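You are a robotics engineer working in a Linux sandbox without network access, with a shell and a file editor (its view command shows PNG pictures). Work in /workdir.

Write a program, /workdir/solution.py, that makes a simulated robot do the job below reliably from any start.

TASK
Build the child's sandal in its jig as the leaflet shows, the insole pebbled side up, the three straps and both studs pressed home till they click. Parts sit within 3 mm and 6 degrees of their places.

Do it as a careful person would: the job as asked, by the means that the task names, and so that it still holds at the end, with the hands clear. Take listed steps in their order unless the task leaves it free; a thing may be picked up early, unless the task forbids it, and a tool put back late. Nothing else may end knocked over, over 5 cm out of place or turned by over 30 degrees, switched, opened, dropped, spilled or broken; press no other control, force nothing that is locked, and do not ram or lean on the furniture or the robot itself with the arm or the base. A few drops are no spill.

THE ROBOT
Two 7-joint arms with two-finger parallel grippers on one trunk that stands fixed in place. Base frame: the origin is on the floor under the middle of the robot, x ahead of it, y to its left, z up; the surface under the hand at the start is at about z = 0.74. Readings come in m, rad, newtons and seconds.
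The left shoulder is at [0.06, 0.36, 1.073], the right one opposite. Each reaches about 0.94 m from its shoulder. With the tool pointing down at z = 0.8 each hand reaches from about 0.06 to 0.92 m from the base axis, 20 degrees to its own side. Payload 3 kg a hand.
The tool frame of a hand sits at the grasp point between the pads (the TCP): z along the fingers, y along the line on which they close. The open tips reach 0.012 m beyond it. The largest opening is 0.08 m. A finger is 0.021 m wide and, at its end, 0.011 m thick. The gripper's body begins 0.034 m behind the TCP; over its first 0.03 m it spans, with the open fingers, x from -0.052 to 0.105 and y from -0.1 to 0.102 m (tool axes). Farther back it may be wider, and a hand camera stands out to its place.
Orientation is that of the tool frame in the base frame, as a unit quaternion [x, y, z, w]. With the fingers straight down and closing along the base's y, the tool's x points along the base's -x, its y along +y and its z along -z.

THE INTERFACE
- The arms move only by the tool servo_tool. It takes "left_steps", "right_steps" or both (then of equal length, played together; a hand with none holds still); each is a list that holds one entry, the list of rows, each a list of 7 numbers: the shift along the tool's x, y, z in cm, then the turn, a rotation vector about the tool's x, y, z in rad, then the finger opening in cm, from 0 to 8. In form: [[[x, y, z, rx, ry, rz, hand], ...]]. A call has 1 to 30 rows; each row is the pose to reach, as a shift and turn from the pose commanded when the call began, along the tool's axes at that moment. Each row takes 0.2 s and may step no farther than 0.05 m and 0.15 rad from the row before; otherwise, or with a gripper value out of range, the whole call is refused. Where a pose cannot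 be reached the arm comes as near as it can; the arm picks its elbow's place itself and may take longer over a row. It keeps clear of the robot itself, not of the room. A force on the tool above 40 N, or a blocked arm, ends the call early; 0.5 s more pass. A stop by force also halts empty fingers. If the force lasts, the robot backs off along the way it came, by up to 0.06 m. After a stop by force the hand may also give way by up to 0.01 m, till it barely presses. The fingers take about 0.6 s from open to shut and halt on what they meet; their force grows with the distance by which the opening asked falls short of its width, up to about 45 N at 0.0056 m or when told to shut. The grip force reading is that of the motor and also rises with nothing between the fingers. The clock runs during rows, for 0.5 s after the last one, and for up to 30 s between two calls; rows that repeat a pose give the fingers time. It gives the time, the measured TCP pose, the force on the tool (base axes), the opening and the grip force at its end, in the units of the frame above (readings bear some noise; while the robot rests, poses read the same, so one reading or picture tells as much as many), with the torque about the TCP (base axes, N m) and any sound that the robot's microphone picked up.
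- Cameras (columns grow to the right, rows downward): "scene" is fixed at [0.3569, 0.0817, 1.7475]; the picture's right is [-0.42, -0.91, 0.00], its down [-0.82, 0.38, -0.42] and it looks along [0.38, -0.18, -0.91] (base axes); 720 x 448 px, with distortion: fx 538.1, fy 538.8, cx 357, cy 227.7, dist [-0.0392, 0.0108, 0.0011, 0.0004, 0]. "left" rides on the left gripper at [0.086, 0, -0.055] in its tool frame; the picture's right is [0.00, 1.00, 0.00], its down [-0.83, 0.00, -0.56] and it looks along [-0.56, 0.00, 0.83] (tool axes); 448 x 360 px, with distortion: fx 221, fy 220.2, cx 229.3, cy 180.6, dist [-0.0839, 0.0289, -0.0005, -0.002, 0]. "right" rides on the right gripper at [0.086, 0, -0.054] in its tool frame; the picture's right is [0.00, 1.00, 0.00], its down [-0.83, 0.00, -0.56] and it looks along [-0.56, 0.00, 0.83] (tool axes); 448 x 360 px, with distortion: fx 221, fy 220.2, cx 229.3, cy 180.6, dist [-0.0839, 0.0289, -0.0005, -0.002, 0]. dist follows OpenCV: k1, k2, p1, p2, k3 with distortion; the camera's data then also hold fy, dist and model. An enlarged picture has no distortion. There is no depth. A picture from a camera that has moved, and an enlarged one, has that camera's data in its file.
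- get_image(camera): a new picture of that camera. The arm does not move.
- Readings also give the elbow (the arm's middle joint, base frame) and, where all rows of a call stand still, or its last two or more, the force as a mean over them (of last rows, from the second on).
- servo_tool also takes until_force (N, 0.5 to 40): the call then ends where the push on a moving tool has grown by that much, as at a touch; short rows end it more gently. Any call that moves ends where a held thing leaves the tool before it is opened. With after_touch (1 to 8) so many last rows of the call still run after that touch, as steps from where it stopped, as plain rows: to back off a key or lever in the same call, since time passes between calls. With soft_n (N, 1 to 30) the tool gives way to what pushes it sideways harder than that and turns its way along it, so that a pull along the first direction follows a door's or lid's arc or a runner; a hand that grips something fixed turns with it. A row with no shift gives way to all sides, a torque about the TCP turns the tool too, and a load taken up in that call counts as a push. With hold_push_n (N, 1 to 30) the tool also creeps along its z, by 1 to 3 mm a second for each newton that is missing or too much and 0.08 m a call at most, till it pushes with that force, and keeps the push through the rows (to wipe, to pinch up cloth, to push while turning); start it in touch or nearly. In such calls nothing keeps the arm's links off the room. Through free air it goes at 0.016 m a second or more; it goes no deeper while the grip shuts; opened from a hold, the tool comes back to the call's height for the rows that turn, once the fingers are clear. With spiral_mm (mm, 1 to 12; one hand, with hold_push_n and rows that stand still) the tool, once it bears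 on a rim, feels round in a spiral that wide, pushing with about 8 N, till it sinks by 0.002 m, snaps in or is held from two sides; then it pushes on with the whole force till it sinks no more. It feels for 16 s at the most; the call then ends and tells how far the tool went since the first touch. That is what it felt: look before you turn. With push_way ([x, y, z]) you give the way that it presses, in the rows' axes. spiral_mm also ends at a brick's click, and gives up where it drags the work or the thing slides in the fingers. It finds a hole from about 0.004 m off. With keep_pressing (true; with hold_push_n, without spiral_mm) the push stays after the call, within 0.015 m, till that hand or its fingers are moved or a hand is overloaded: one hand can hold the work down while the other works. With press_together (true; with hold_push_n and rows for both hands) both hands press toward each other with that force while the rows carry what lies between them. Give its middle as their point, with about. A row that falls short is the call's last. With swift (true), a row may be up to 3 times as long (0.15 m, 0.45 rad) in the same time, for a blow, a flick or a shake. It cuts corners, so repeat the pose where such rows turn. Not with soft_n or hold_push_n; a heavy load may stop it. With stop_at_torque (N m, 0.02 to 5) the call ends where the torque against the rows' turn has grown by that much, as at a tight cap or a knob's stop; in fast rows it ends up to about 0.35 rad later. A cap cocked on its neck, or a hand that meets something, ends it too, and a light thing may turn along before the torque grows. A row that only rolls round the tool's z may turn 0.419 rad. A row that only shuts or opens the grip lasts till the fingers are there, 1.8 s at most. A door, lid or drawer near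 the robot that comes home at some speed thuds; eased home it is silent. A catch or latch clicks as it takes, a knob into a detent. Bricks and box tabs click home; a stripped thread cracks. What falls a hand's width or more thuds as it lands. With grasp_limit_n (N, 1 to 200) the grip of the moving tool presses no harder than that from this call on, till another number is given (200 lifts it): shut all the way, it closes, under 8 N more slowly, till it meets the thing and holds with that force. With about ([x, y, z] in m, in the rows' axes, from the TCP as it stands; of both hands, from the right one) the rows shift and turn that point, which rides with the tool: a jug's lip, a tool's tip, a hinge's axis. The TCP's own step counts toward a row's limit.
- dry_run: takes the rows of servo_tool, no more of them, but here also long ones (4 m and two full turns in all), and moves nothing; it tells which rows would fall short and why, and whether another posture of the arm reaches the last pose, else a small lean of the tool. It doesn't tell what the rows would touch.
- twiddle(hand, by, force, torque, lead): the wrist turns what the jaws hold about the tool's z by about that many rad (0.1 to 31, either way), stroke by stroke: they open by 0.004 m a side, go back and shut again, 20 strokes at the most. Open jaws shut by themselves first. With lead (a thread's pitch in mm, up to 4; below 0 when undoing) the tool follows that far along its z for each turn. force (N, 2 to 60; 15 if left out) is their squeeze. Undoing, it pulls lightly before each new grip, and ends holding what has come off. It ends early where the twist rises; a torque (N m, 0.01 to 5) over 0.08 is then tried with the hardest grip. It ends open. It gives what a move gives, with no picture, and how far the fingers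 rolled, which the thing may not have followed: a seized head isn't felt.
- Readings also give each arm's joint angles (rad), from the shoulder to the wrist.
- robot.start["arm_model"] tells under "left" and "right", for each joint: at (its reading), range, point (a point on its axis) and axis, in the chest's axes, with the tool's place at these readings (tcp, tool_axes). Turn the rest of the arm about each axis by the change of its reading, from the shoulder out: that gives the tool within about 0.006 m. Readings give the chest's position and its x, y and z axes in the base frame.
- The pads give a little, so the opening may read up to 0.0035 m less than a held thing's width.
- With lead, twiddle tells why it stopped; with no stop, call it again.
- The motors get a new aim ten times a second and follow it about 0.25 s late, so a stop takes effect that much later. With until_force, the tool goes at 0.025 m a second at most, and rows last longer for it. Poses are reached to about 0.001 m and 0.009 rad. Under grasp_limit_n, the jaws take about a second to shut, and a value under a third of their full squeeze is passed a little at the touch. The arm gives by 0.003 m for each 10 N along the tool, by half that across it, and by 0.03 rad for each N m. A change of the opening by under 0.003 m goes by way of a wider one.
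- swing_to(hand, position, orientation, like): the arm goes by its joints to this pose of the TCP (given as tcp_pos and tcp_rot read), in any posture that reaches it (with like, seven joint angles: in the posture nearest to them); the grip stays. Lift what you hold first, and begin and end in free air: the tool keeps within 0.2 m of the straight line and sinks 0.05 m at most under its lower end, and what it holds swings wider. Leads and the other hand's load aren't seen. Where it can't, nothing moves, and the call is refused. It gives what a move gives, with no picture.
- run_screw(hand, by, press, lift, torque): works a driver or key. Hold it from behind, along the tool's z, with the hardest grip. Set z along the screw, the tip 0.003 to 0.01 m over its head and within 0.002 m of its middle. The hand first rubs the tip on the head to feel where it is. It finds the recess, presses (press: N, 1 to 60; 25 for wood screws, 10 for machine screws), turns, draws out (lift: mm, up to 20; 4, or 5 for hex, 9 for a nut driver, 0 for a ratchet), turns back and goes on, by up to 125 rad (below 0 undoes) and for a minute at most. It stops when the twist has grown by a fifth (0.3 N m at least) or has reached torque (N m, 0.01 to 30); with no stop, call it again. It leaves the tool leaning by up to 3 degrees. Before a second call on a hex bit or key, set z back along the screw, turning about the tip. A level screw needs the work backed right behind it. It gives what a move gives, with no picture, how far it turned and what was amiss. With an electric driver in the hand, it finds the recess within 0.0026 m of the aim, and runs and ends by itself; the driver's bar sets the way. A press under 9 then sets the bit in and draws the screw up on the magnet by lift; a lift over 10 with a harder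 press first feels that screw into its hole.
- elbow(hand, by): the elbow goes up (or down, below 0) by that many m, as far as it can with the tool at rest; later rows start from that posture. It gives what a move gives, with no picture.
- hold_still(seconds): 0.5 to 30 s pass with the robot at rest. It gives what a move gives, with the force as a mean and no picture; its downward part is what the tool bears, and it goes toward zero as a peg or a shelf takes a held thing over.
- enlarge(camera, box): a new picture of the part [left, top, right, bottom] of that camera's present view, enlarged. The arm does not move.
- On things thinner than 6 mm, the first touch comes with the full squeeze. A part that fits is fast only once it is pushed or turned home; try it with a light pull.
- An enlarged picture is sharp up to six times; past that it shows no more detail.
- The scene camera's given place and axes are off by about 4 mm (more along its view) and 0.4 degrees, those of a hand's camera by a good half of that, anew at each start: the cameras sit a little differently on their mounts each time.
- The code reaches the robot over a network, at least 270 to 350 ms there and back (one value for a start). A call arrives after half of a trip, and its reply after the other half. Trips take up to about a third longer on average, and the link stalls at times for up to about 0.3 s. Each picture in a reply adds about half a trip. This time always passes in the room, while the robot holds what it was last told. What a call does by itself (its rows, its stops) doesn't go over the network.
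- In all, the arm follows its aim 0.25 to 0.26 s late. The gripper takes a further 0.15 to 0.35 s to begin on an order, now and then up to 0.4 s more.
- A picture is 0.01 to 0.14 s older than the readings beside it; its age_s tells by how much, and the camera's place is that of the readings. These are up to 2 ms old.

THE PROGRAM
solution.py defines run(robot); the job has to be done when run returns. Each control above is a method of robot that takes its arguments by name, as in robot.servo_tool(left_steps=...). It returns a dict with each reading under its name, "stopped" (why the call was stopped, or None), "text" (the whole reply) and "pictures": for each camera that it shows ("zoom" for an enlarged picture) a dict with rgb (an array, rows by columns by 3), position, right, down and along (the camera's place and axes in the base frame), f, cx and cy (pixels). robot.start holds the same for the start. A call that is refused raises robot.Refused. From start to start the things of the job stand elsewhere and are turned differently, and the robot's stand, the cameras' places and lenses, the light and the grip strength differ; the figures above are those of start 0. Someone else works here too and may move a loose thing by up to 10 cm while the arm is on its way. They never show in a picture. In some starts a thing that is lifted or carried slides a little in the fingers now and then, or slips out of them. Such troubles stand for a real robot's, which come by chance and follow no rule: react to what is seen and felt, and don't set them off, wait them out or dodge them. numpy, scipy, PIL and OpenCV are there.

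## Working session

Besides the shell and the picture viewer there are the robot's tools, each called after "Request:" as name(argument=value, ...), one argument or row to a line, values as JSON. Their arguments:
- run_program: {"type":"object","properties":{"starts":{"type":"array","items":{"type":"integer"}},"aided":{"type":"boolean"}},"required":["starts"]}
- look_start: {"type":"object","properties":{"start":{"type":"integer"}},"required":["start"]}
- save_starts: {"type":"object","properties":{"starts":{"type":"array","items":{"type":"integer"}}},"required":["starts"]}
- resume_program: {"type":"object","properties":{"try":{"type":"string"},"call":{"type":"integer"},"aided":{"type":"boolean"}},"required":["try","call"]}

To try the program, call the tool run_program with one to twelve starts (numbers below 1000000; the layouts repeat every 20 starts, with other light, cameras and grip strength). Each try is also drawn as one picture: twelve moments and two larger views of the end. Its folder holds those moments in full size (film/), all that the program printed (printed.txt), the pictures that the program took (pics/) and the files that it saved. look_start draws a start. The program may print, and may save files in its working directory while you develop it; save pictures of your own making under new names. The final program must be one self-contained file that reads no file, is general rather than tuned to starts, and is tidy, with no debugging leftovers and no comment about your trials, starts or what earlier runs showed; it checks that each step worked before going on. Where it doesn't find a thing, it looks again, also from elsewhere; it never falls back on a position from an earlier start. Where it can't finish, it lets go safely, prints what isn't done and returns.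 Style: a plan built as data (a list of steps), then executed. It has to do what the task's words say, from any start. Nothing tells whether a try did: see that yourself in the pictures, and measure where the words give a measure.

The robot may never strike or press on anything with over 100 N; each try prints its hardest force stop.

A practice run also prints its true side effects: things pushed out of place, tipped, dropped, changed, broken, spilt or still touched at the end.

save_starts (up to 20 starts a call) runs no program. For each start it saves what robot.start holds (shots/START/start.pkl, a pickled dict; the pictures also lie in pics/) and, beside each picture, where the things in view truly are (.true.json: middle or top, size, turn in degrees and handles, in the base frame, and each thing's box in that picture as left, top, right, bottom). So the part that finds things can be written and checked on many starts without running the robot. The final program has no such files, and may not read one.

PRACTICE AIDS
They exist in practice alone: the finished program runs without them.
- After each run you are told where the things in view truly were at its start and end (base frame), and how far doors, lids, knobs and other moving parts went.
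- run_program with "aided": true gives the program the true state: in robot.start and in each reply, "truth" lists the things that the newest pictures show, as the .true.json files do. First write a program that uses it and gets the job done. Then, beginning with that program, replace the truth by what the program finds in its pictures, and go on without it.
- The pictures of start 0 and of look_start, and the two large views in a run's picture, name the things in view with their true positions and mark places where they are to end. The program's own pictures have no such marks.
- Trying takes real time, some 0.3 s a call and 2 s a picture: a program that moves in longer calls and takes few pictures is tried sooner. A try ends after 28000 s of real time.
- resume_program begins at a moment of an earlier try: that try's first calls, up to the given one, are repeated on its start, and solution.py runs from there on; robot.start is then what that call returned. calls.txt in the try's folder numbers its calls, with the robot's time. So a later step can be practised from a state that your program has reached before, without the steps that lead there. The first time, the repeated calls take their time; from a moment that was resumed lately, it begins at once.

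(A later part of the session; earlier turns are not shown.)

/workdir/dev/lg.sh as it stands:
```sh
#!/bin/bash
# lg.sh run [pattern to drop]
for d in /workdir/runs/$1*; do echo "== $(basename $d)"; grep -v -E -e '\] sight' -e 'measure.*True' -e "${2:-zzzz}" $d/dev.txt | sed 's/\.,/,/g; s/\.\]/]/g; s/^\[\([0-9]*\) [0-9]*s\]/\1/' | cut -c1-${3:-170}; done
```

```bash
cd /workdir && dev/lg.sh 014_start2
```

```text
== 014_start2
36 jig (665.3,14.7,751.9) y0.1 t0.0 leaflet (996.1,-4.1,872.5) y5.2 t0.0 [0.4,-1.8,1.1,-0.3,1.4,-0.3] [0.2,1.9,5,-3.5,-2.9,-4.6] 12.29
53 boards (664.6,-205.3,744.0) y0.0 t0.0 (697.7,239.9,744.0) y4.3 t0.0 22.54
57 plan sole left final w58.3 tilt 0/0 0.28
64 picked sole 58.60
68 load shift [0,0.5,0] rot [0.1,0.2,0.3] open 58.60
70 load shift [0.1,-0,0] rot [-0.3,0,0.1] open 58.60
71 mouth 11.50 11.90 [0,0] [-0.2,-0.1] [-0.2,-0.1,-1.5] [30,-10,10]
72 mouth 9.30 9.50 [-0,-0] [-0.6,0.2] [1.5,0.4,-1.3] [0,30,20]
73 mouth 7.10 7.10 [0.1,0] [0.2,-0.2] [0.6,0.2,-1.3] [-40,10,10]
74 mouth 4.90 5.70 [0.2,0] [0,-0.3] [-0.7,0.4,-0.7] [30,-10,30]
75 mouth 2.70 2.90 [0.1,0.1] [0.1,-0.3] [-0.3,0.2,-0.6] [10,50,20]
76 push 0.50 [0.6,-0.4,-0.5] [-10,90,-10] 0
77 push 0.10 [-0.3,0.4,2.4] [-100,180,10] 0
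86 offset sole [0.4,0.1] [-0.2,0.2,-0.3] base (665.3,14.7,751.9) y0.1 t0.0
86 DONE sole
91 plan cushion right final w30 tilt 0/0 0.20
98 picked cushion 28.80
102 load shift [0.1,-0.2,0.1] rot [-0.2,-0.3,-0.5] open 28.80
104 load shift [0.1,0,0.1] rot [-0.2,0.2,0.7] open 28.80
105 mouth 9.50 9.67 [0,0] [0.5,0.3] [-0.4,0.4,0.3] [10,-20,0]
106 mouth 7.30 6.77 [-0,0] [0.1,0.2] [0.1,0.1,0.4] [10,0,20]
107 mouth 5.10 5.37 [-0,0] [0.1,0.5] [0.5,0.5,-1.3] [0,-30,-20]
108 push -0.73 [0.5,-0.2,0.7] [-20,20,10] 0
116 offset cushion [0.6,0.1] [0.2,0.3,-0.5] base (664.2,14.3,763.0) y0.1 t0.0
116 DONE cushion
120 plan shank right final w56 tilt 0/0 0.29
127 picked shank 54.70
131 load shift [-0.4,0.6,-0.5] rot [-0.1,-0.2,-0.1] open 54.70
133 load shift [0.1,0,0.3] rot [-0,0,-0.3] open 54.70
134 mouth 9.50 9.52 [0,0] [1,-0.4] [-0.3,1.2,0.2] [10,0,30]
135 mouth 7.30 7.42 [-0,0.1] [1,-0.5] [0.2,0.3,-0.1] [0,-40,-10]
136 mouth 5.10 5.12 [-0,0.1] [0.1,0.5] [0.4,0.5,0.1] [-10,-30,-10]
137 push -0.61 [-0.7,-0.2,2] [30,50,30] 0
145 measure shank False (648.2,18.9,763.7) y-179.6 t0.0 [0.53, 0.36] 5.40
149 offset shank [0.6,0.1] [-0.3,0.5,0.1] base (664.4,14.3,763.0) y0.2 t0.0
149 DONE shank
153 plan ring right final w31.1 tilt 0/0 0.34
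160 picked ring 29.50
165 load shift [-0.4,-0.2,-0.5] rot [1.4,-0.2,0] open 29.50
165 PRINT ring: the ring has slid too far in the fingers; looking again.
171 felt 3.50 at [0.6,-0,1.4] [-0.9,-0.2,1.1]
179 plan ring right final w31.1 tilt 0/0 0.26
186 picked ring 29.20
191 load shift [-0.1,-0.1,0] rot [0.1,0.4,-0] open 29.20
193 load shift [0.1,-0,0.1] rot [0,-0.2,0] open 29.20
194 mouth 9.50 9.63 [0,0] [0.7,0.6] [0,-0.8,-0.7] [-20,10,0]
195 mouth 7.30 7.03 [0,-0.1] [0.2,-0.1] [0.4,-0.5,0.5] [-20,10,20]
196 mouth 5.10 5.63 [0,-0.1] [0.1,0.1] [0.7,-1.1,0.5] [0,30,-20]
197 push -0.42 [-0.1,-0.1,-1] [-10,-10,40] 0
205 offset ring [0.4,0] [-0.1,-0,-0.4] base (664.1,14.3,763.0) y0.2 t0.0
205 DONE ring
209 plan core right final w17 tilt 0/0 0.35
216 picked core 15.50
221 load shift [-3.2,-0,0.7] rot [0.7,-1.6,-0.4] open 15.50
223 load shift [-0.3,0,0.9] rot [0.1,-0.2,-5.7] open 15.50
224 mouth 9.50 9.94 [0,0] [0,0.3] [0.4,-0.2,0.3] [0,-20,-10]
225 mouth 7.30 7.54 [0,-0] [0,-0] [-0.3,0.1,-0.4] [30,0,-10]
226 mouth 5.10 5.54 [0,-0] [0,0.2] [0.9,-0.1,0.2] [0,-20,30]
227 push 1.12 [-0.6,1.4,4.4] [-20,-10,-30] 0
228 push 0.92 [0.2,1.2,4.2] [-30,10,0] 0
237 offset core [1.9,20.7] [-0.1,-0.4,1.9] base (594.8,14.3,764.0) y0.2 t0.0
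237 PRESS core
244 push 4.90 [-2.9,1.4,9.5] [-10,110,-10] 0
251 offset core [1,0] [0.1,-0.8,-0.6] base (594.6,14.9,764.0) y0.2 t0.0
251 DONE core
255 check cushion [0.5720335318873085, 0.9298006543400139] (np.float64(1.4352978055308288), np.float64(6.109600285963115))
259 offset cushion [0.6,0.1] [0.2,0.3,-0.5] base (663.8,14.7,763.0) y0.1 t0.0
259 DONE cushion
259 check shank [0.9913831455405314, 0.9901356259634393] (np.float64(0.8908723642342341), np.float64(0.8910264013843496))
259 check ring [None, None] (np.float64(0.8711248849647435), np.float64(1.443102322692428))
263 offset ring [0.7,0.4] [-0.1,-0.6,-0.4] base (663.8,14.9,763.0) y0.2 t0.0
263 DONE ring
263 check core [0.9789317899705917, 0.9611883912514225] (np.float64(0.8251972290731756), np.float64(1.6760527817009494))
267 plan insole left final w50.3 tilt 0/0 0.20
274 picked insole 49.00
278 load shift [0.1,-0.1,-0.1] rot [-0.2,0,-0] open 49.00
280 load shift [0,0,-0.1] rot [-0.2,-0,0.1] open 49.00
281 mouth 7.50 7.18 [0,0] [0.2,0.1] [-0.8,0.3,-0.2] [0,-20,20]
282 mouth 5.30 6.08 [-0.1,0] [0.2,-0.2] [-0.3,0.2,-0.1] [-10,20,-30]
283 mouth 3.10 3.58 [-0.1,0] [0.3,-0.4] [0.4,-0.5,0.2] [40,-10,10]
284 mouth 0.90 0.78 [-0.1,0] [0.1,-0.2] [0.1,-0.6,0.2] [-50,-10,0]
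285 push -0.82 [-0.8,0.8,0.9] [20,-140,60] 0
293 offset insole [0.6,0.1] [0,0.4,-0.3] base (663.5,14.8,763.0) y0.1 t0.0
293 DONE insole
297 plan toe strap left final w21.0 tilt 0/0 0.21
304 picked toe strap 20.30
309 load shift [-0.7,0.1,-0.1] rot [-0.3,-0,0] open 20.30
311 load shift [0,0.2,0] rot [-0.5,-0.2,-0.4] open 20.30
312 mouth 13.50 13.54 [0,0] [0,-0.2] [-0.1,-0.2,0] [0,-10,30]
313 mouth 11.30 10.94 [-0,-0] [0,-0.4] [-0.1,0.6,-0.3] [20,40,30]
314 mouth 9.10 9.64 [-0,0] [0,-0.2] [-0.3,-0.5,-0.3] [-20,-20,-30]
315 mouth 6.90 7.04 [-0,-0] [0.1,-0.5] [0,-1.2,0.6] [-30,20,20]
316 mouth 4.70 5.44 [-0,-0.1] [-0.1,-0.1] [2.8,-0.7,0.5] [10,-80,0]
317 push 2.34 [0,0.8,0.4] [-10,30,-10] 0
318 push 0.14 [-1,-1.7,2.4] [-60,70,-20] 0
319 SOUND heard: snap
319 push -0.86 [-1.7,-0.4,4.4] [-40,200,60] 0
320 push -0.86 [-2.8,0.1,7.8] [10,220,20] 0
321 push -0.86 [-4.1,1.7,12.7] [-30,310,30] 0
322 push -0.86 [-1.4,0.2,14.2] [60,360,30] 0
331 offset toe strap [0.8,0.3] [0,0.2,-0.7] base (663.5,15.7,763.0) y0.3 t0.0
331 DONE toe strap
336 plan instep strap right final w24.0 tilt 0/0 0.30
343 picked instep strap 23.20
348 load shift [-0.1,-0.4,-0] rot [0.5,0.2,0.4] open 23.20
350 load shift [0.1,-0.2,0.1] rot [0.5,-0.4,0.6] open 23.20
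351 mouth 13.50 13.22 [0,0] [-0.6,0.1] [0.2,-0.4,-0.4] [-10,10,-40]
352 mouth 11.30 11.22 [0,-0] [-0.7,-0.1] [0.7,-0.4,0.2] [10,0,0]
353 mouth 9.10 9.32 [0.1,-0.1] [-0.3,0.1] [1.4,-0.4,1.4] [-20,-20,-10]
354 mouth 6.90 8.22 [0.2,-0.1] [0.4,0.3] [0.6,-0.4,1.9] [-40,-50,-30]
355 mouth 4.70 4.82 [0.3,-0.1] [0.2,-0.3] [1.5,1.4,1.1] [40,-110,0]
356 push 2.32 [0.1,0,0.8] [-30,-20,20] 0
357 push 0.42 [0,-0.9,2] [-20,0,20] 0
358 SOUND heard: snap
358 push -0.48 [0,-1.2,4.4] [-40,-140,0] 0
359 push -0.48 [-2.9,-2.2,8] [-20,-90,-30] 0
360 push -0.48 [-2.2,-2,12.3] [-90,20,0] 0
361 push -0.48 [-2.9,-2.6,14.4] [-150,-10,20] 0
370 offset instep strap [0.7,0.1] [-0.1,0,-0.7] base (663.9,15.0,763.0) y0.5 t0.0
370 DONE instep strap
374 plan heel strap left final w65.8 tilt 0/0 0.18
382 picked heel strap 64.90
386 load shift [-0.1,-0.1,-0] rot [0.5,0.5,-0.3] open 64.90
388 load shift [-0.1,-0,-0] rot [-0.1,0.4,-0.1] open 64.90
389 mouth 13.50 14.16 [0,0] [0.3,0] [0.8,0.1,-1.3] [10,0,30]
390 mouth 11.30 10.96 [0.1,0] [0.2,0.3] [0.5,-0.4,-0.4] [0,20,-20]
391 mouth 9.10 8.86 [0.1,-0] [0.2,0.2] [0.1,0,0.5] [-10,-30,-30]
392 mouth 6.90 8.06 [0.1,-0] [0.1,0.2] [-1.1,-0.4,1.2] [10,50,0]
393 mouth 4.70 5.16 [0,-0.1] [-0.1,0.2] [0.5,-0.9,0.2] [10,-10,-10]
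394 push 2.26 [-0.8,0.5,0] [30,0,10] 0
395 push 0.46 [-0.7,0.5,0.3] [-20,10,10] 0
396 SOUND heard: snap
396 push -0.34 [-0.8,1.4,5.8] [-160,220,-30] 0
397 push -0.44 [-2.7,3.8,10.9] [-210,320,-70] 0
398 push -0.54 [-2.2,3,13.8] [-240,350,-100] 0
399 push -0.54 [-4.1,3.5,15.3] [-200,390,-30] 0
407 offset heel strap [0.4,0] [-0.1,-0.1,-0.4] base (663.7,15.4,763.0) y0.4 t0.0
407 DONE heel strap
412 plan pink stud right final w19 tilt 0/0 0.60
419 picked pink stud 17.90
423 load shift [0.3,-0.6,0.3] rot [0.3,-0.4,-0] open 17.90
425 load shift [0.2,0,0.1] rot [-0.1,-0.4,-0] open 17.90
426 mouth 8.50 8.43 [0,0] [-0.1,0] [0,0.8,0.4] [0,0,10]
427 mouth 6.30 6.33 [0,0.1] [-0,-0.1] [0.1,0.4,0.1] [10,-20,-30]
428 mouth 4.10 4.23 [0,0.1] [0.2,-0.1] [1,-1.1,1.1] [0,10,-50]
429 mouth 1.90 1.63 [0.1,0] [0.3,-0.2] [0.9,-0.7,0.7] [10,10,20]
430 SOUND heard: snap
430 push 0.13 [-1,-1.3,2.9] [-30,-10,40] 0
431 push 0.13 [-1.9,-1,5.3] [-40,-10,0] 0
432 push 0.13 [-3.5,-3.4,8] [-50,20,-10] 0
433 push 0.03 [-4.8,-5.1,13.8] [-110,40,20] 0
434 push 0.03 [-3.7,-4.1,14.8] [-120,70,-10] 0
443 offset pink stud [0.7,0] [-0.1,0.4,0.6] base (717.8,15.3,784.8) y0.7 t0.0
443 DONE pink stud
447 plan yellow stud right final w22 tilt 0/0 0.88
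454 picked yellow stud 20.70
458 load shift [0.2,-0.1,0.2] rot [0.1,0.7,0] open 20.70
460 load shift [0.1,-0,0] rot [0.1,0.3,0] open 20.70
461 mouth 8.50 8.54 [0,0] [-0.2,-0.2] [1,0.7,-0.2] [10,0,-20]
462 mouth 6.30 6.44 [0.1,0.1] [-0.1,-0.4] [-0.1,-0.2,0] [20,20,60]
463 mouth 4.10 4.14 [0.1,0] [-0.1,0.1] [-0.4,-0.6,-0.1] [-30,-30,-10]
464 mouth 1.90 1.74 [0,-0] [0.1,-0.2] [0.3,-0.2,0] [0,10,-10]
465 SOUND heard: snap
465 push 0.64 [-1.5,0.2,4.1] [-40,70,0] 0
466 push 0.54 [-2.2,-2.4,7.9] [-70,120,10] 0
467 push 0.54 [-1.9,-0.5,10.5] [-40,50,0] 0
468 push 0.54 [-5.8,-3.8,14.7] [-100,120,10] 0
469 push 0.54 [-4.2,-3.1,15.6] [-90,100,-20] 0
478 offset yellow stud [0.8,0] [0,-0.1,0.8] base (678.3,18.1,792.7) y0.5 t0.0
478 DONE yellow stud
482 check sole [0.7755051510042388, 0.7192272295767929] (np.float64(0.5693626448651044), np.float64(0.8355410654579994))
482 check insole [0.9177359632373714, 0.9012486630521728] (np.float64(0.8457211518177723), np.float64(0.6152171958586891))
482 check toe strap [0.7155128312146758, 0.8257529100578044] (np.float64(1.0516073416638718), np.float64(1.296810829168183))
482 check instep strap [0.8512666094821091, 0.8184437438298032] (np.float64(1.3296877026908105), np.float64(3.2036584022769112))
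482 check heel strap [0.8541275175790122, 0.7553906360884649] (np.float64(0.84761854611656), np.float64(0.24768558479245337))
482 check pink stud [0.9293904021168181, 0.9308832419318315] (np.float64(0.7251269682118975), np.float64(3.8557942620606243))
482 check yellow stud [0.8728071704826258, 0.8789751324535297] (np.float64(0.7344179685333043), np.float64(0.6218940443949625))
482 PRINT The sandal is built.
483 END real 736.68 cpu 117.17
```

```bash
cd /workdir; ls; wc -l src/*.py dev/*.py; ls runs; cat dev/lg.sh; cat mk.sh
```

```text
dev
dev.txt
mk.sh
mont.py
pics
runs
sheet.py
shots
solution.py
src
start0
tab.py
    80 src/10_geometry.py
   258 src/20_shapes.py
   354 src/30_vision.py
   160 src/40_arms.py
   208 src/50_planning.py
   225 src/60_bench.py
   341 src/70_building.py
    43 src/80_plan.py
    15 dev/c1.py
    17 dev/c2.py
    17 dev/c3.py
    20 dev/c4.py
    23 dev/c5.py
    36 dev/c6.py
    19 dev/cal_r.py
    10 dev/calls.py
    30 dev/col.py
     8 dev/col2.py
    18 dev/e1.py
    17 dev/e2.py
    29 dev/e3.py
    11 dev/e4.py
    26 dev/f3.py
    18 dev/f4.py
    19 dev/f4b.py
    20 dev/f5.py
    82 dev/fit.py
    73 dev/hooks.py
    18 dev/kin.py
    72 dev/lib0.py
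    23 dev/load.py
    19 dev/r1.py
     9 dev/r2.py
    11 dev/r3.py
     5 dev/r4.py
    37 dev/rp.py
    69 dev/shapes.py
  1667 dev/sol.py
     8 dev/sub.py
    13 dev/t1.py
    11 dev/t2.py
    27 dev/t3.py
    22 dev/t4.py
     4 dev/v1.py
    18 dev/vw.py
    24 dev/x1.py
  4234 total
002_start0
003_start2
004_start2
005_start2
006_start2
007_start2
008_start2
009_start2
010_start2
011_start2
012_start2
013_start2
013_start3
014_start2
014_start3
#!/bin/bash
# lg.sh run [pattern to drop]
for d in /workdir/runs/$1*; do echo "== $(basename $d)"; grep -v -E -e '\] sight' -e 'measure.*True' -e "${2:-zzzz}" $d/dev.txt | sed 's/\.,/,/g; s/\.\]/]/g; s/^\[\([0-9]*\) [0-9]*s\]/\1/' | cut -c1-${3:-170}; done
#!/bin/bash
cd /workdir; cat src/*.py > solution.py; if [ "$1" != final ]; then cat dev/hooks.py >> solution.py; fi; if [ -n "$2" ]; then cat $2 >> solution.py; fi; python3 -c "import solution"
```

```bash
cd /workdir; cat src/10_geometry.py src/20_shapes.py
```

```text
"""Builds the child's sandal in its jig, following the leaflet.

The job is the list PLAN at the end of this file. Every part is found by fitting its shape to
pictures from the hand cameras, gripped in a way that suits both where it lies and where it goes,
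measured again in the fingers, set in under a force guard and checked before the next step.

Lengths are millimetres, angles degrees unless marked, poses 4 x 4 matrices in the base frame.
"""
import itertools
from dataclasses import dataclass, field

import cv2
import numpy as np
from scipy import fft, ndimage
from scipy.spatial.transform import Rotation

X, Y, Z = np.eye(3)
TABLE = 740.0
HANDS = ("left", "right")


class Trouble(Exception):
    """A step did not go as expected."""


# ---------------------------------------------------------------- poses

def unit(v):
    return v / (np.linalg.norm(v, axis=-1, keepdims=True) + 1e-12)


def pose(position=(0, 0, 0), rotation=np.eye(3)):
    out = np.eye(4)
    out[:3, :3], out[:3, 3] = rotation, position
    return out


def shift(x=0.0, y=0.0, z=0.0):
    return pose((x, y, z))


def turn(axis, degrees):
    return pose(rotation=Rotation.from_rotvec(np.multiply(axis, degrees), degrees=True).as_matrix())


def inv(T):
    return np.linalg.inv(T)


def apply(T, points):
    """Moves points by one pose, or by each of a stack of poses."""
    points = np.asarray(points, float)
    if T.ndim == 2:
        return points @ T[:3, :3].T + T[:3, 3]
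    return points @ T[:, :3, :3].transpose(0, 2, 1) + T[:, None, :3, 3]


def rotvec(T):
    return Rotation.from_matrix(T[..., :3, :3]).as_rotvec()


def nudge(T, twist, about):
    """Shifts a pose by twist[:3] and turns it by twist[3:] (rad) about a point."""
    R = Rotation.from_rotvec(twist[3:]).as_matrix()
    return pose(about + twist[:3] - R @ about, R) @ T


def angle(a, b):
    return np.degrees(np.arccos(np.clip(np.sum(unit(a) * unit(b), axis=-1), -1, 1)))


def aligned(a, b):
    """The shortest turn that takes direction a to direction b."""
    axis = np.cross(a, b)
    if np.linalg.norm(axis) < 1e-6:
        axis = np.cross(a, X if abs(a[0]) < 0.9 else Y)
    return turn(unit(axis), angle(a, b))


DOWN = turn(Y, 180)


# ---------------------------------------------------------------- shapes

class Mesh:
    """Solids lofted through loops of points. `solids` have the thing's colour, `trim` may not."""

    def __init__(self, solids, trim=()):
        points, faces, own = [], [], 0
        for number, (loops, endless) in enumerate([*solids, *trim]):
            loops = np.asarray(loops, float)
            corners = loops.reshape(-1, 3)
            tris = self._triangles(*loops.shape[:2], endless)
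            if np.linalg.det(corners[tris] - corners.mean(0)).sum() < 0:
                tris = tris[:, ::-1]
            faces.append(tris + sum(map(len, points)))
            points.append(corners)
            own += len(tris) * (number < len(solids))
        self.points, self.faces = np.vstack(points), np.vstack(faces)
        tris = self.points[self.faces]
        normals = np.cross(tris[:, 1] - tris[:, 0], tris[:, 2] - tris[:, 0])
        self.normals = unit(normals)

        sides = {}
        for number, face in enumerate(self.faces.tolist()):
            for a, b in zip(face, face[1:] + face[:1]):
                sides.setdefault((min(a, b), max(a, b)), []).append(number)
        edges = np.array([(*ends, both[0], both[-1]) for ends, both in sides.items()])
        bend = angle(self.normals[edges[:, 2]], self.normals[edges[:, 3]])
        self.edges, self.sharp = edges[bend > 0.5], bend[bend > 0.5] > 40
        self.own_edge = self.edges[:, 2] < own

        rng = np.random.default_rng(0)
        area = np.linalg.norm(normals[:own], axis=1)
        chosen = rng.choice(own, 2500, p=area / area.sum())
        self.cloud = np.einsum("nk,nkd->nd", rng.dirichlet(np.ones(3), 2500), tris[chosen])
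        self.centre = (self.cloud.min(0) + self.cloud.max(0)) / 2
        self.radius = np.linalg.norm(self.cloud - self.centre, axis=1).max()
        self.extent = np.linalg.norm(self.points - self.centre, axis=1).max()

    @staticmethod
    def _triangles(count, size, endless):
        ids = np.arange(count * size).reshape(count, size)
        quads = [(ids[i, j - 1], ids[i, j], ids[(i + 1) % count, j], ids[(i + 1) % count, j - 1])
                 for i in range(count if endless else count - 1) for j in range(size)]
        for cap in () if endless else (ids[0, ::-1], ids[-1]):
            quads += [(cap[j], cap[j + 1], cap[-j - 2], cap[-j - 1]) for j in range(size // 2 - 1)]
        return np.array([t for a, b, c, d in quads for t in ((a, b, c), (a, c, d))])

    def hides(self, eye, points, slack=0.5):
        """Which points this mesh hides from the eye; all in the mesh's own frame."""
        rays = points - eye
        hidden = np.zeros(len(points), bool)
        near = np.linalg.norm(np.cross(unit(rays), self.centre - eye), axis=1) < self.extent
        if near.any():
            tris = self.points[self.faces] - eye
            basis = np.linalg.inv(tris[np.linalg.det(tris) < -1e-3]).astype(np.float32)
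            a, b, c = (rays[near].astype(np.float32) @ basis[:, :, k].T for k in range(3))
            beyond = 1 + slack / np.linalg.norm(rays[near], axis=1, keepdims=True)
            hidden[near] = ((a > 0) & (b > 0) & (c > 0) & (a + b + c > beyond)).any(1)
        return hidden

    def contours(self, eye, spacing):
        """Points on the edges seen from the eye, their directions, and the outward
        direction at those on the outline of the coloured solids (zero at the others)."""
        start, end = self.points[self.edges[:, 0]], self.points[self.edges[:, 1]]
        normals = self.normals[self.edges[:, 2:]]
        facing = np.einsum("nkd,nd->nk", normals, eye - start) > 0
        outline = facing[:, 0] != facing[:, 1]
        length = np.linalg.norm(end - start, axis=1) * (outline | self.sharp & facing.any(1))
        total = np.cumsum(length)
        marks = np.arange(spacing / 2, total[-1], spacing)
        edge = np.searchsorted(total, marks)
        along = unit(end - start)[edge]
        points = end[edge] - along * (total[edge] - marks)[:, None]
        outward = normals[edge].sum(1) * (outline & self.own_edge)[edge, None]
        seen = ~self.hides(eye, points)
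        return points[seen], along[seen], outward[seen]


def circle(radius, count=32):
    a = (np.arange(count) + 0.5) * 2 * np.pi / count
    return radius * np.c_[np.cos(a), np.sin(a)]


def oblong(length, width, corner=0.0):
    signs = np.array([(1, 1), (-1, 1), (-1, -1), (1, -1)])
    centres = signs * (length / 2 - corner, width / 2 - corner)
    if not corner:
        return centres
    a = (np.arange(4)[:, None] + np.linspace(0, 1, 6)) * np.pi / 2
    return (centres[:, None] + corner * np.stack([np.cos(a), np.sin(a)], -1)).reshape(-1, 2)


def widened(polygon, by):
    along = unit(np.roll(polygon, -1, 0) - polygon)
    normal = np.c_[along[:, 1], -along[:, 0]]
    mitre = normal + np.roll(normal, 1, 0)
    return polygon + by * mitre / np.sum(mitre * normal, 1, keepdims=True)


def stack(levels, endless=False):
    return [np.c_[polygon, np.full(len(polygon), z)] for polygon, z in levels], endless


def prism(polygon, bottom, top):
    return stack([(polygon, bottom), (polygon, top)])


def lathe(profile, endless=False):
    return stack([(circle(r), z) for r, z in profile], endless)


LAST_X = (-101.6, -97.7, -90.7, -81.7, -71.7, -59.8, -45.8, -33.9, -21.9, -10.0, 2.0,
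          14.0, 25.9, 37.9, 49.8, 60.8, 71.7, 81.7, 89.7, 95.7, 100.6)
LAST_LEFT = (10.0, 16.4, 22.3, 26.2, 27.9, 28.9, 29.5, 30.5, 31.5, 32.9, 34.4, 36.1, 37.3,
             37.2, 36.9, 34.1, 30.4, 25.1, 19.3, 13.0, 4.3)
LAST_RIGHT = (-9.8, -16.2, -22.1, -26.0, -27.6, -27.9, -26.6, -25.6, -24.2, -25.0, -26.4,
              -30.3, -34.7, -38.2, -38.7, -38.5, -37.3, -34.1, -30.4, -25.5, -18.7)
LAST = np.vstack([(-104.0, 0.1), np.c_[LAST_X, LAST_RIGHT], (104.0, -7.5),
                  np.c_[LAST_X, LAST_LEFT][::-1]])
BED, RIM, INSERT, TAB, PLATE, BOARD = 16.0, 22.0, 8.0, 12.0, 12.0, 8.0
POCKETS = {"ring": (-69.0, 0.1), "shank": (-16.0, 4.0), "cushion": (46.0, -1.0)}
SOCKETS = {"heel strap": (-60.0, 0.6), "instep strap": (14.0, 1.8), "toe strap": (54.1, -0.8)}
HALF_SPAN = {"heel strap": 31.0, "instep strap": 37.6, "toe strap": 40.25}
POST_FOOT = {"instep strap": 49.3, "toe strap": 33.5}
BAND_WIDTH = {"instep strap": 24.0, "toe strap": 21.0}


def fence(corners, profile):
    """A wall along some corners of the sole's outline; the profile is (outward, height)."""
    return np.stack([np.c_[widened(LAST, out)[corners], np.full(len(corners), z)]
                     for out, z in profile], 1), False


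def sole_mesh():
    rim = ((0, BED), (0, RIM), (-1.6, RIM), (-3, BED))
    solids = [prism(LAST, 0, BED), fence(range(-7, 8), rim), fence(range(11, 34), rim)]
    socket = ((21.6, 10.4, 0), (21.6, 10.4, RIM), (18.5, 7.3, RIM), (15.5, 4.3, RIM - 2.5),
              (15.5, 4.3, 0))
    for (name, (x, y)), side in itertools.product(SOCKETS.items(), (1, -1)):
        at = (x, y + side * HALF_SPAN[name])
        solids.append(stack([(oblong(a, b) + at, z) for a, b, z in socket], endless=True))
    mouths = {"ring": circle(16.45), "shank": oblong(57.8, 17.7, 4.5),
              "cushion": oblong(31.8, 47.8, 9.5)}
    return Mesh(solids, [prism(mouths[n] + POCKETS[n], BED - 0.1, BED) for n in POCKETS])


def jig_mesh():
    guide = ((10.15, 0), (10.15, 10), (3, 10), (0.6, 6), (0.6, 0))
    return Mesh([prism(widened(LAST, 0.45), -0.1, 0)],
                [prism(oblong(248.8, 138.8), -PLATE, -0.1),
                 fence(range(-4, 5), guide), fence(range(17, 28), guide)])


def tabs(name):
    steps = ((13, 1.8, -TAB), (15, 3.8, 1 - TAB), (15, 3.8, 0))
    return [stack([(oblong(a, b) + (0, side * HALF_SPAN[name]), z) for a, b, z in steps])
            for side in (1, -1)]


def band(line, thickness):
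    """The two faces of a band that follows a line in a plane."""
    along = unit(np.gradient(line, axis=0))
    out = np.c_[along[:, 1], -along[:, 0]] * thickness / 2
    return line + out, line - out


def arch_mesh(name, upright, rise, flatness):
    a, half, foot = np.linspace(0, np.pi, 21), HALF_SPAN[name], POST_FOOT[name]
    arc = np.c_[half * np.sign(np.cos(a)) * np.abs(np.cos(a)) ** flatness,
                upright + rise * np.abs(np.sin(a)) ** flatness]
    outer, inner = band(np.vstack([(half, 0), arc, (-half, 0)]), 3.4)
    w = BAND_WIDTH[name] / 2
    loops = [[(w, *o), (-w, *o), (-w, *i), (w, *i)] for o, i in zip(outer, inner)]
    post = lathe([(2.9, foot), (2.9, foot + 6.2), (2.1, foot + 7)])
    return Mesh([(loops, False), *tabs(name), prism(circle(7.9, 16), foot - 3, foot)], [post])


def heel_mesh():
    a, half = np.linspace(0, np.pi, 19), HALF_SPAN["heel strap"]
    outer, inner = band(np.c_[-10.2 - 36.5 * np.sin(a), half * np.cos(a)], 3.8)
    loops = [[(*o, z), (*o, z - 16.1), (*i, z - 16.1), (*i, z)]
             for o, i, z in zip(outer, inner, 36.4 + 10.3 * np.sin(a))]
    legs = [prism(oblong(20.4, 3.8) + (0, y), 0, 36.4) for y in (half, -half)]
    return Mesh([(loops, False), *legs, *tabs("heel strap")])


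def stud_mesh(r):
    return Mesh([lathe([(0.1, 7.5), (3.2, 7.5), (3.2, 1.2), (4.4, 0), (r, 0), (r, 8.6),
                        (0.85 * r, 10.4), (0.55 * r, 12.2), (0.1, 13)])])


def strap_board_mesh():
    holders = [prism(oblong(28, 20) + (x, 50 + side * HALF_SPAN[name]), 0, 14)
               for name, x in (("heel strap", -60), ("instep strap", 30), ("toe strap", 112))
               for side in (1, -1)]
    pegs = [prism(circle(r, 8) + (118, y), 0, h) for y in (-36, -93) for r, h in ((7, 8), (3, 15))]
    stands = [prism(oblong(a, b) + at, 0, h) for a, b, at, h in (
        (5, 14, (-105, 50), 44), (24, 24, (-105, -90), 7.5), (11, 11, (-115, -30), 7.5),
        (48, 9, (-25, -90), 7.5), (22, 38, (52, -85), 7.5))]
    return Mesh([prism(oblong(300, 250), -BOARD, 0)], holders + pegs + stands)


def sole_board_mesh():
    rails = [prism(oblong(10, 220) + (x, 0), 0, 10) for x in (-57, 54)]
    return Mesh([prism(oblong(260, 250), -BOARD, 0)], rails)


def leaflet_mesh():
    return Mesh([stack([(oblong(193 - 190 * t, 420) + (96.5 + 39 * t, 0), 265 * t)
                        for t in np.linspace(0, 1, 25)])])


def finger_mesh(opening):
    levels = ((9, 0, 14.3, 12), (9, 0, 14.3, -6), (9, 7, 15, -6.1), (11, 16, 25.5, -23),
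              (11, 11, 25.5, -34))
    return Mesh([stack([(oblong(2 * w, b - a) + (0, side * (opening + a + b) / 2), z)
                        for w, a, b, z in levels]) for side in (1, -1)])


@dataclass
class Kind:
    """What a thing looks like. `turns` is its symmetry about its z: 1, 2, or 0 if round.
    `flips` says it is the same upside down; `flat` that it only ever lies flat; `swing` is how
    far it may be turned from facing the robot."""
    mesh: Mesh
    colour: str
    turns: int = 1
    flips: bool = False
    flat: bool = False
    swing: int = 180

    def twins(self, step=15):
        """All the poses, in the thing's own frame, that look alike."""
        spins = [turn(Z, a) for a in range(0, 360, 360 // self.turns if self.turns else step)]
        flip = shift(z=INSERT) @ turn(X, 180)
        return np.array(spins + [s @ flip for s in spins if self.flips])


KINDS = {
    "jig": Kind(jig_mesh(), "yellow", flat=True),
    "strap board": Kind(strap_board_mesh(), "wood", flat=True),
    "sole board": Kind(sole_board_mesh(), "wood", turns=2, flat=True),
    "leaflet": Kind(leaflet_mesh(), "paper", flat=True, swing=30),
    "sole": Kind(sole_mesh(), "black"),
    "insole": Kind(Mesh([prism(widened(LAST, -4), 0, 7.2)]), "blue"),
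    "cushion": Kind(Mesh([prism(oblong(30, 46, 8.8), 0, INSERT)]), "green", turns=2, flips=True),
    "shank": Kind(Mesh([prism(oblong(56, 16, 4), 0, INSERT)]), "grey", turns=2, flips=True),
    "ring": Kind(Mesh([lathe([(15.55, 0), (15.55, INSERT), (10.2, INSERT), (9.25, INSERT - 1),
                              (9.25, 0)], endless=True)]), "orange", turns=0, flips=True),
    "core": Kind(Mesh([prism(circle(8.5), 0, INSERT)]), "purple", turns=0, flips=True),
    "toe strap": Kind(arch_mesh("toe strap", 14.1, 16.3, 1.09), "grey", turns=2),
    "instep strap": Kind(arch_mesh("instep strap", 12.0, 34.0, 1.0), "teal", turns=2),
    "heel strap": Kind(heel_mesh(), "red"),
    "pink stud": Kind(stud_mesh(9.5), "pink", turns=0),
    "yellow stud": Kind(stud_mesh(11.0), "yellow", turns=0),
}
```

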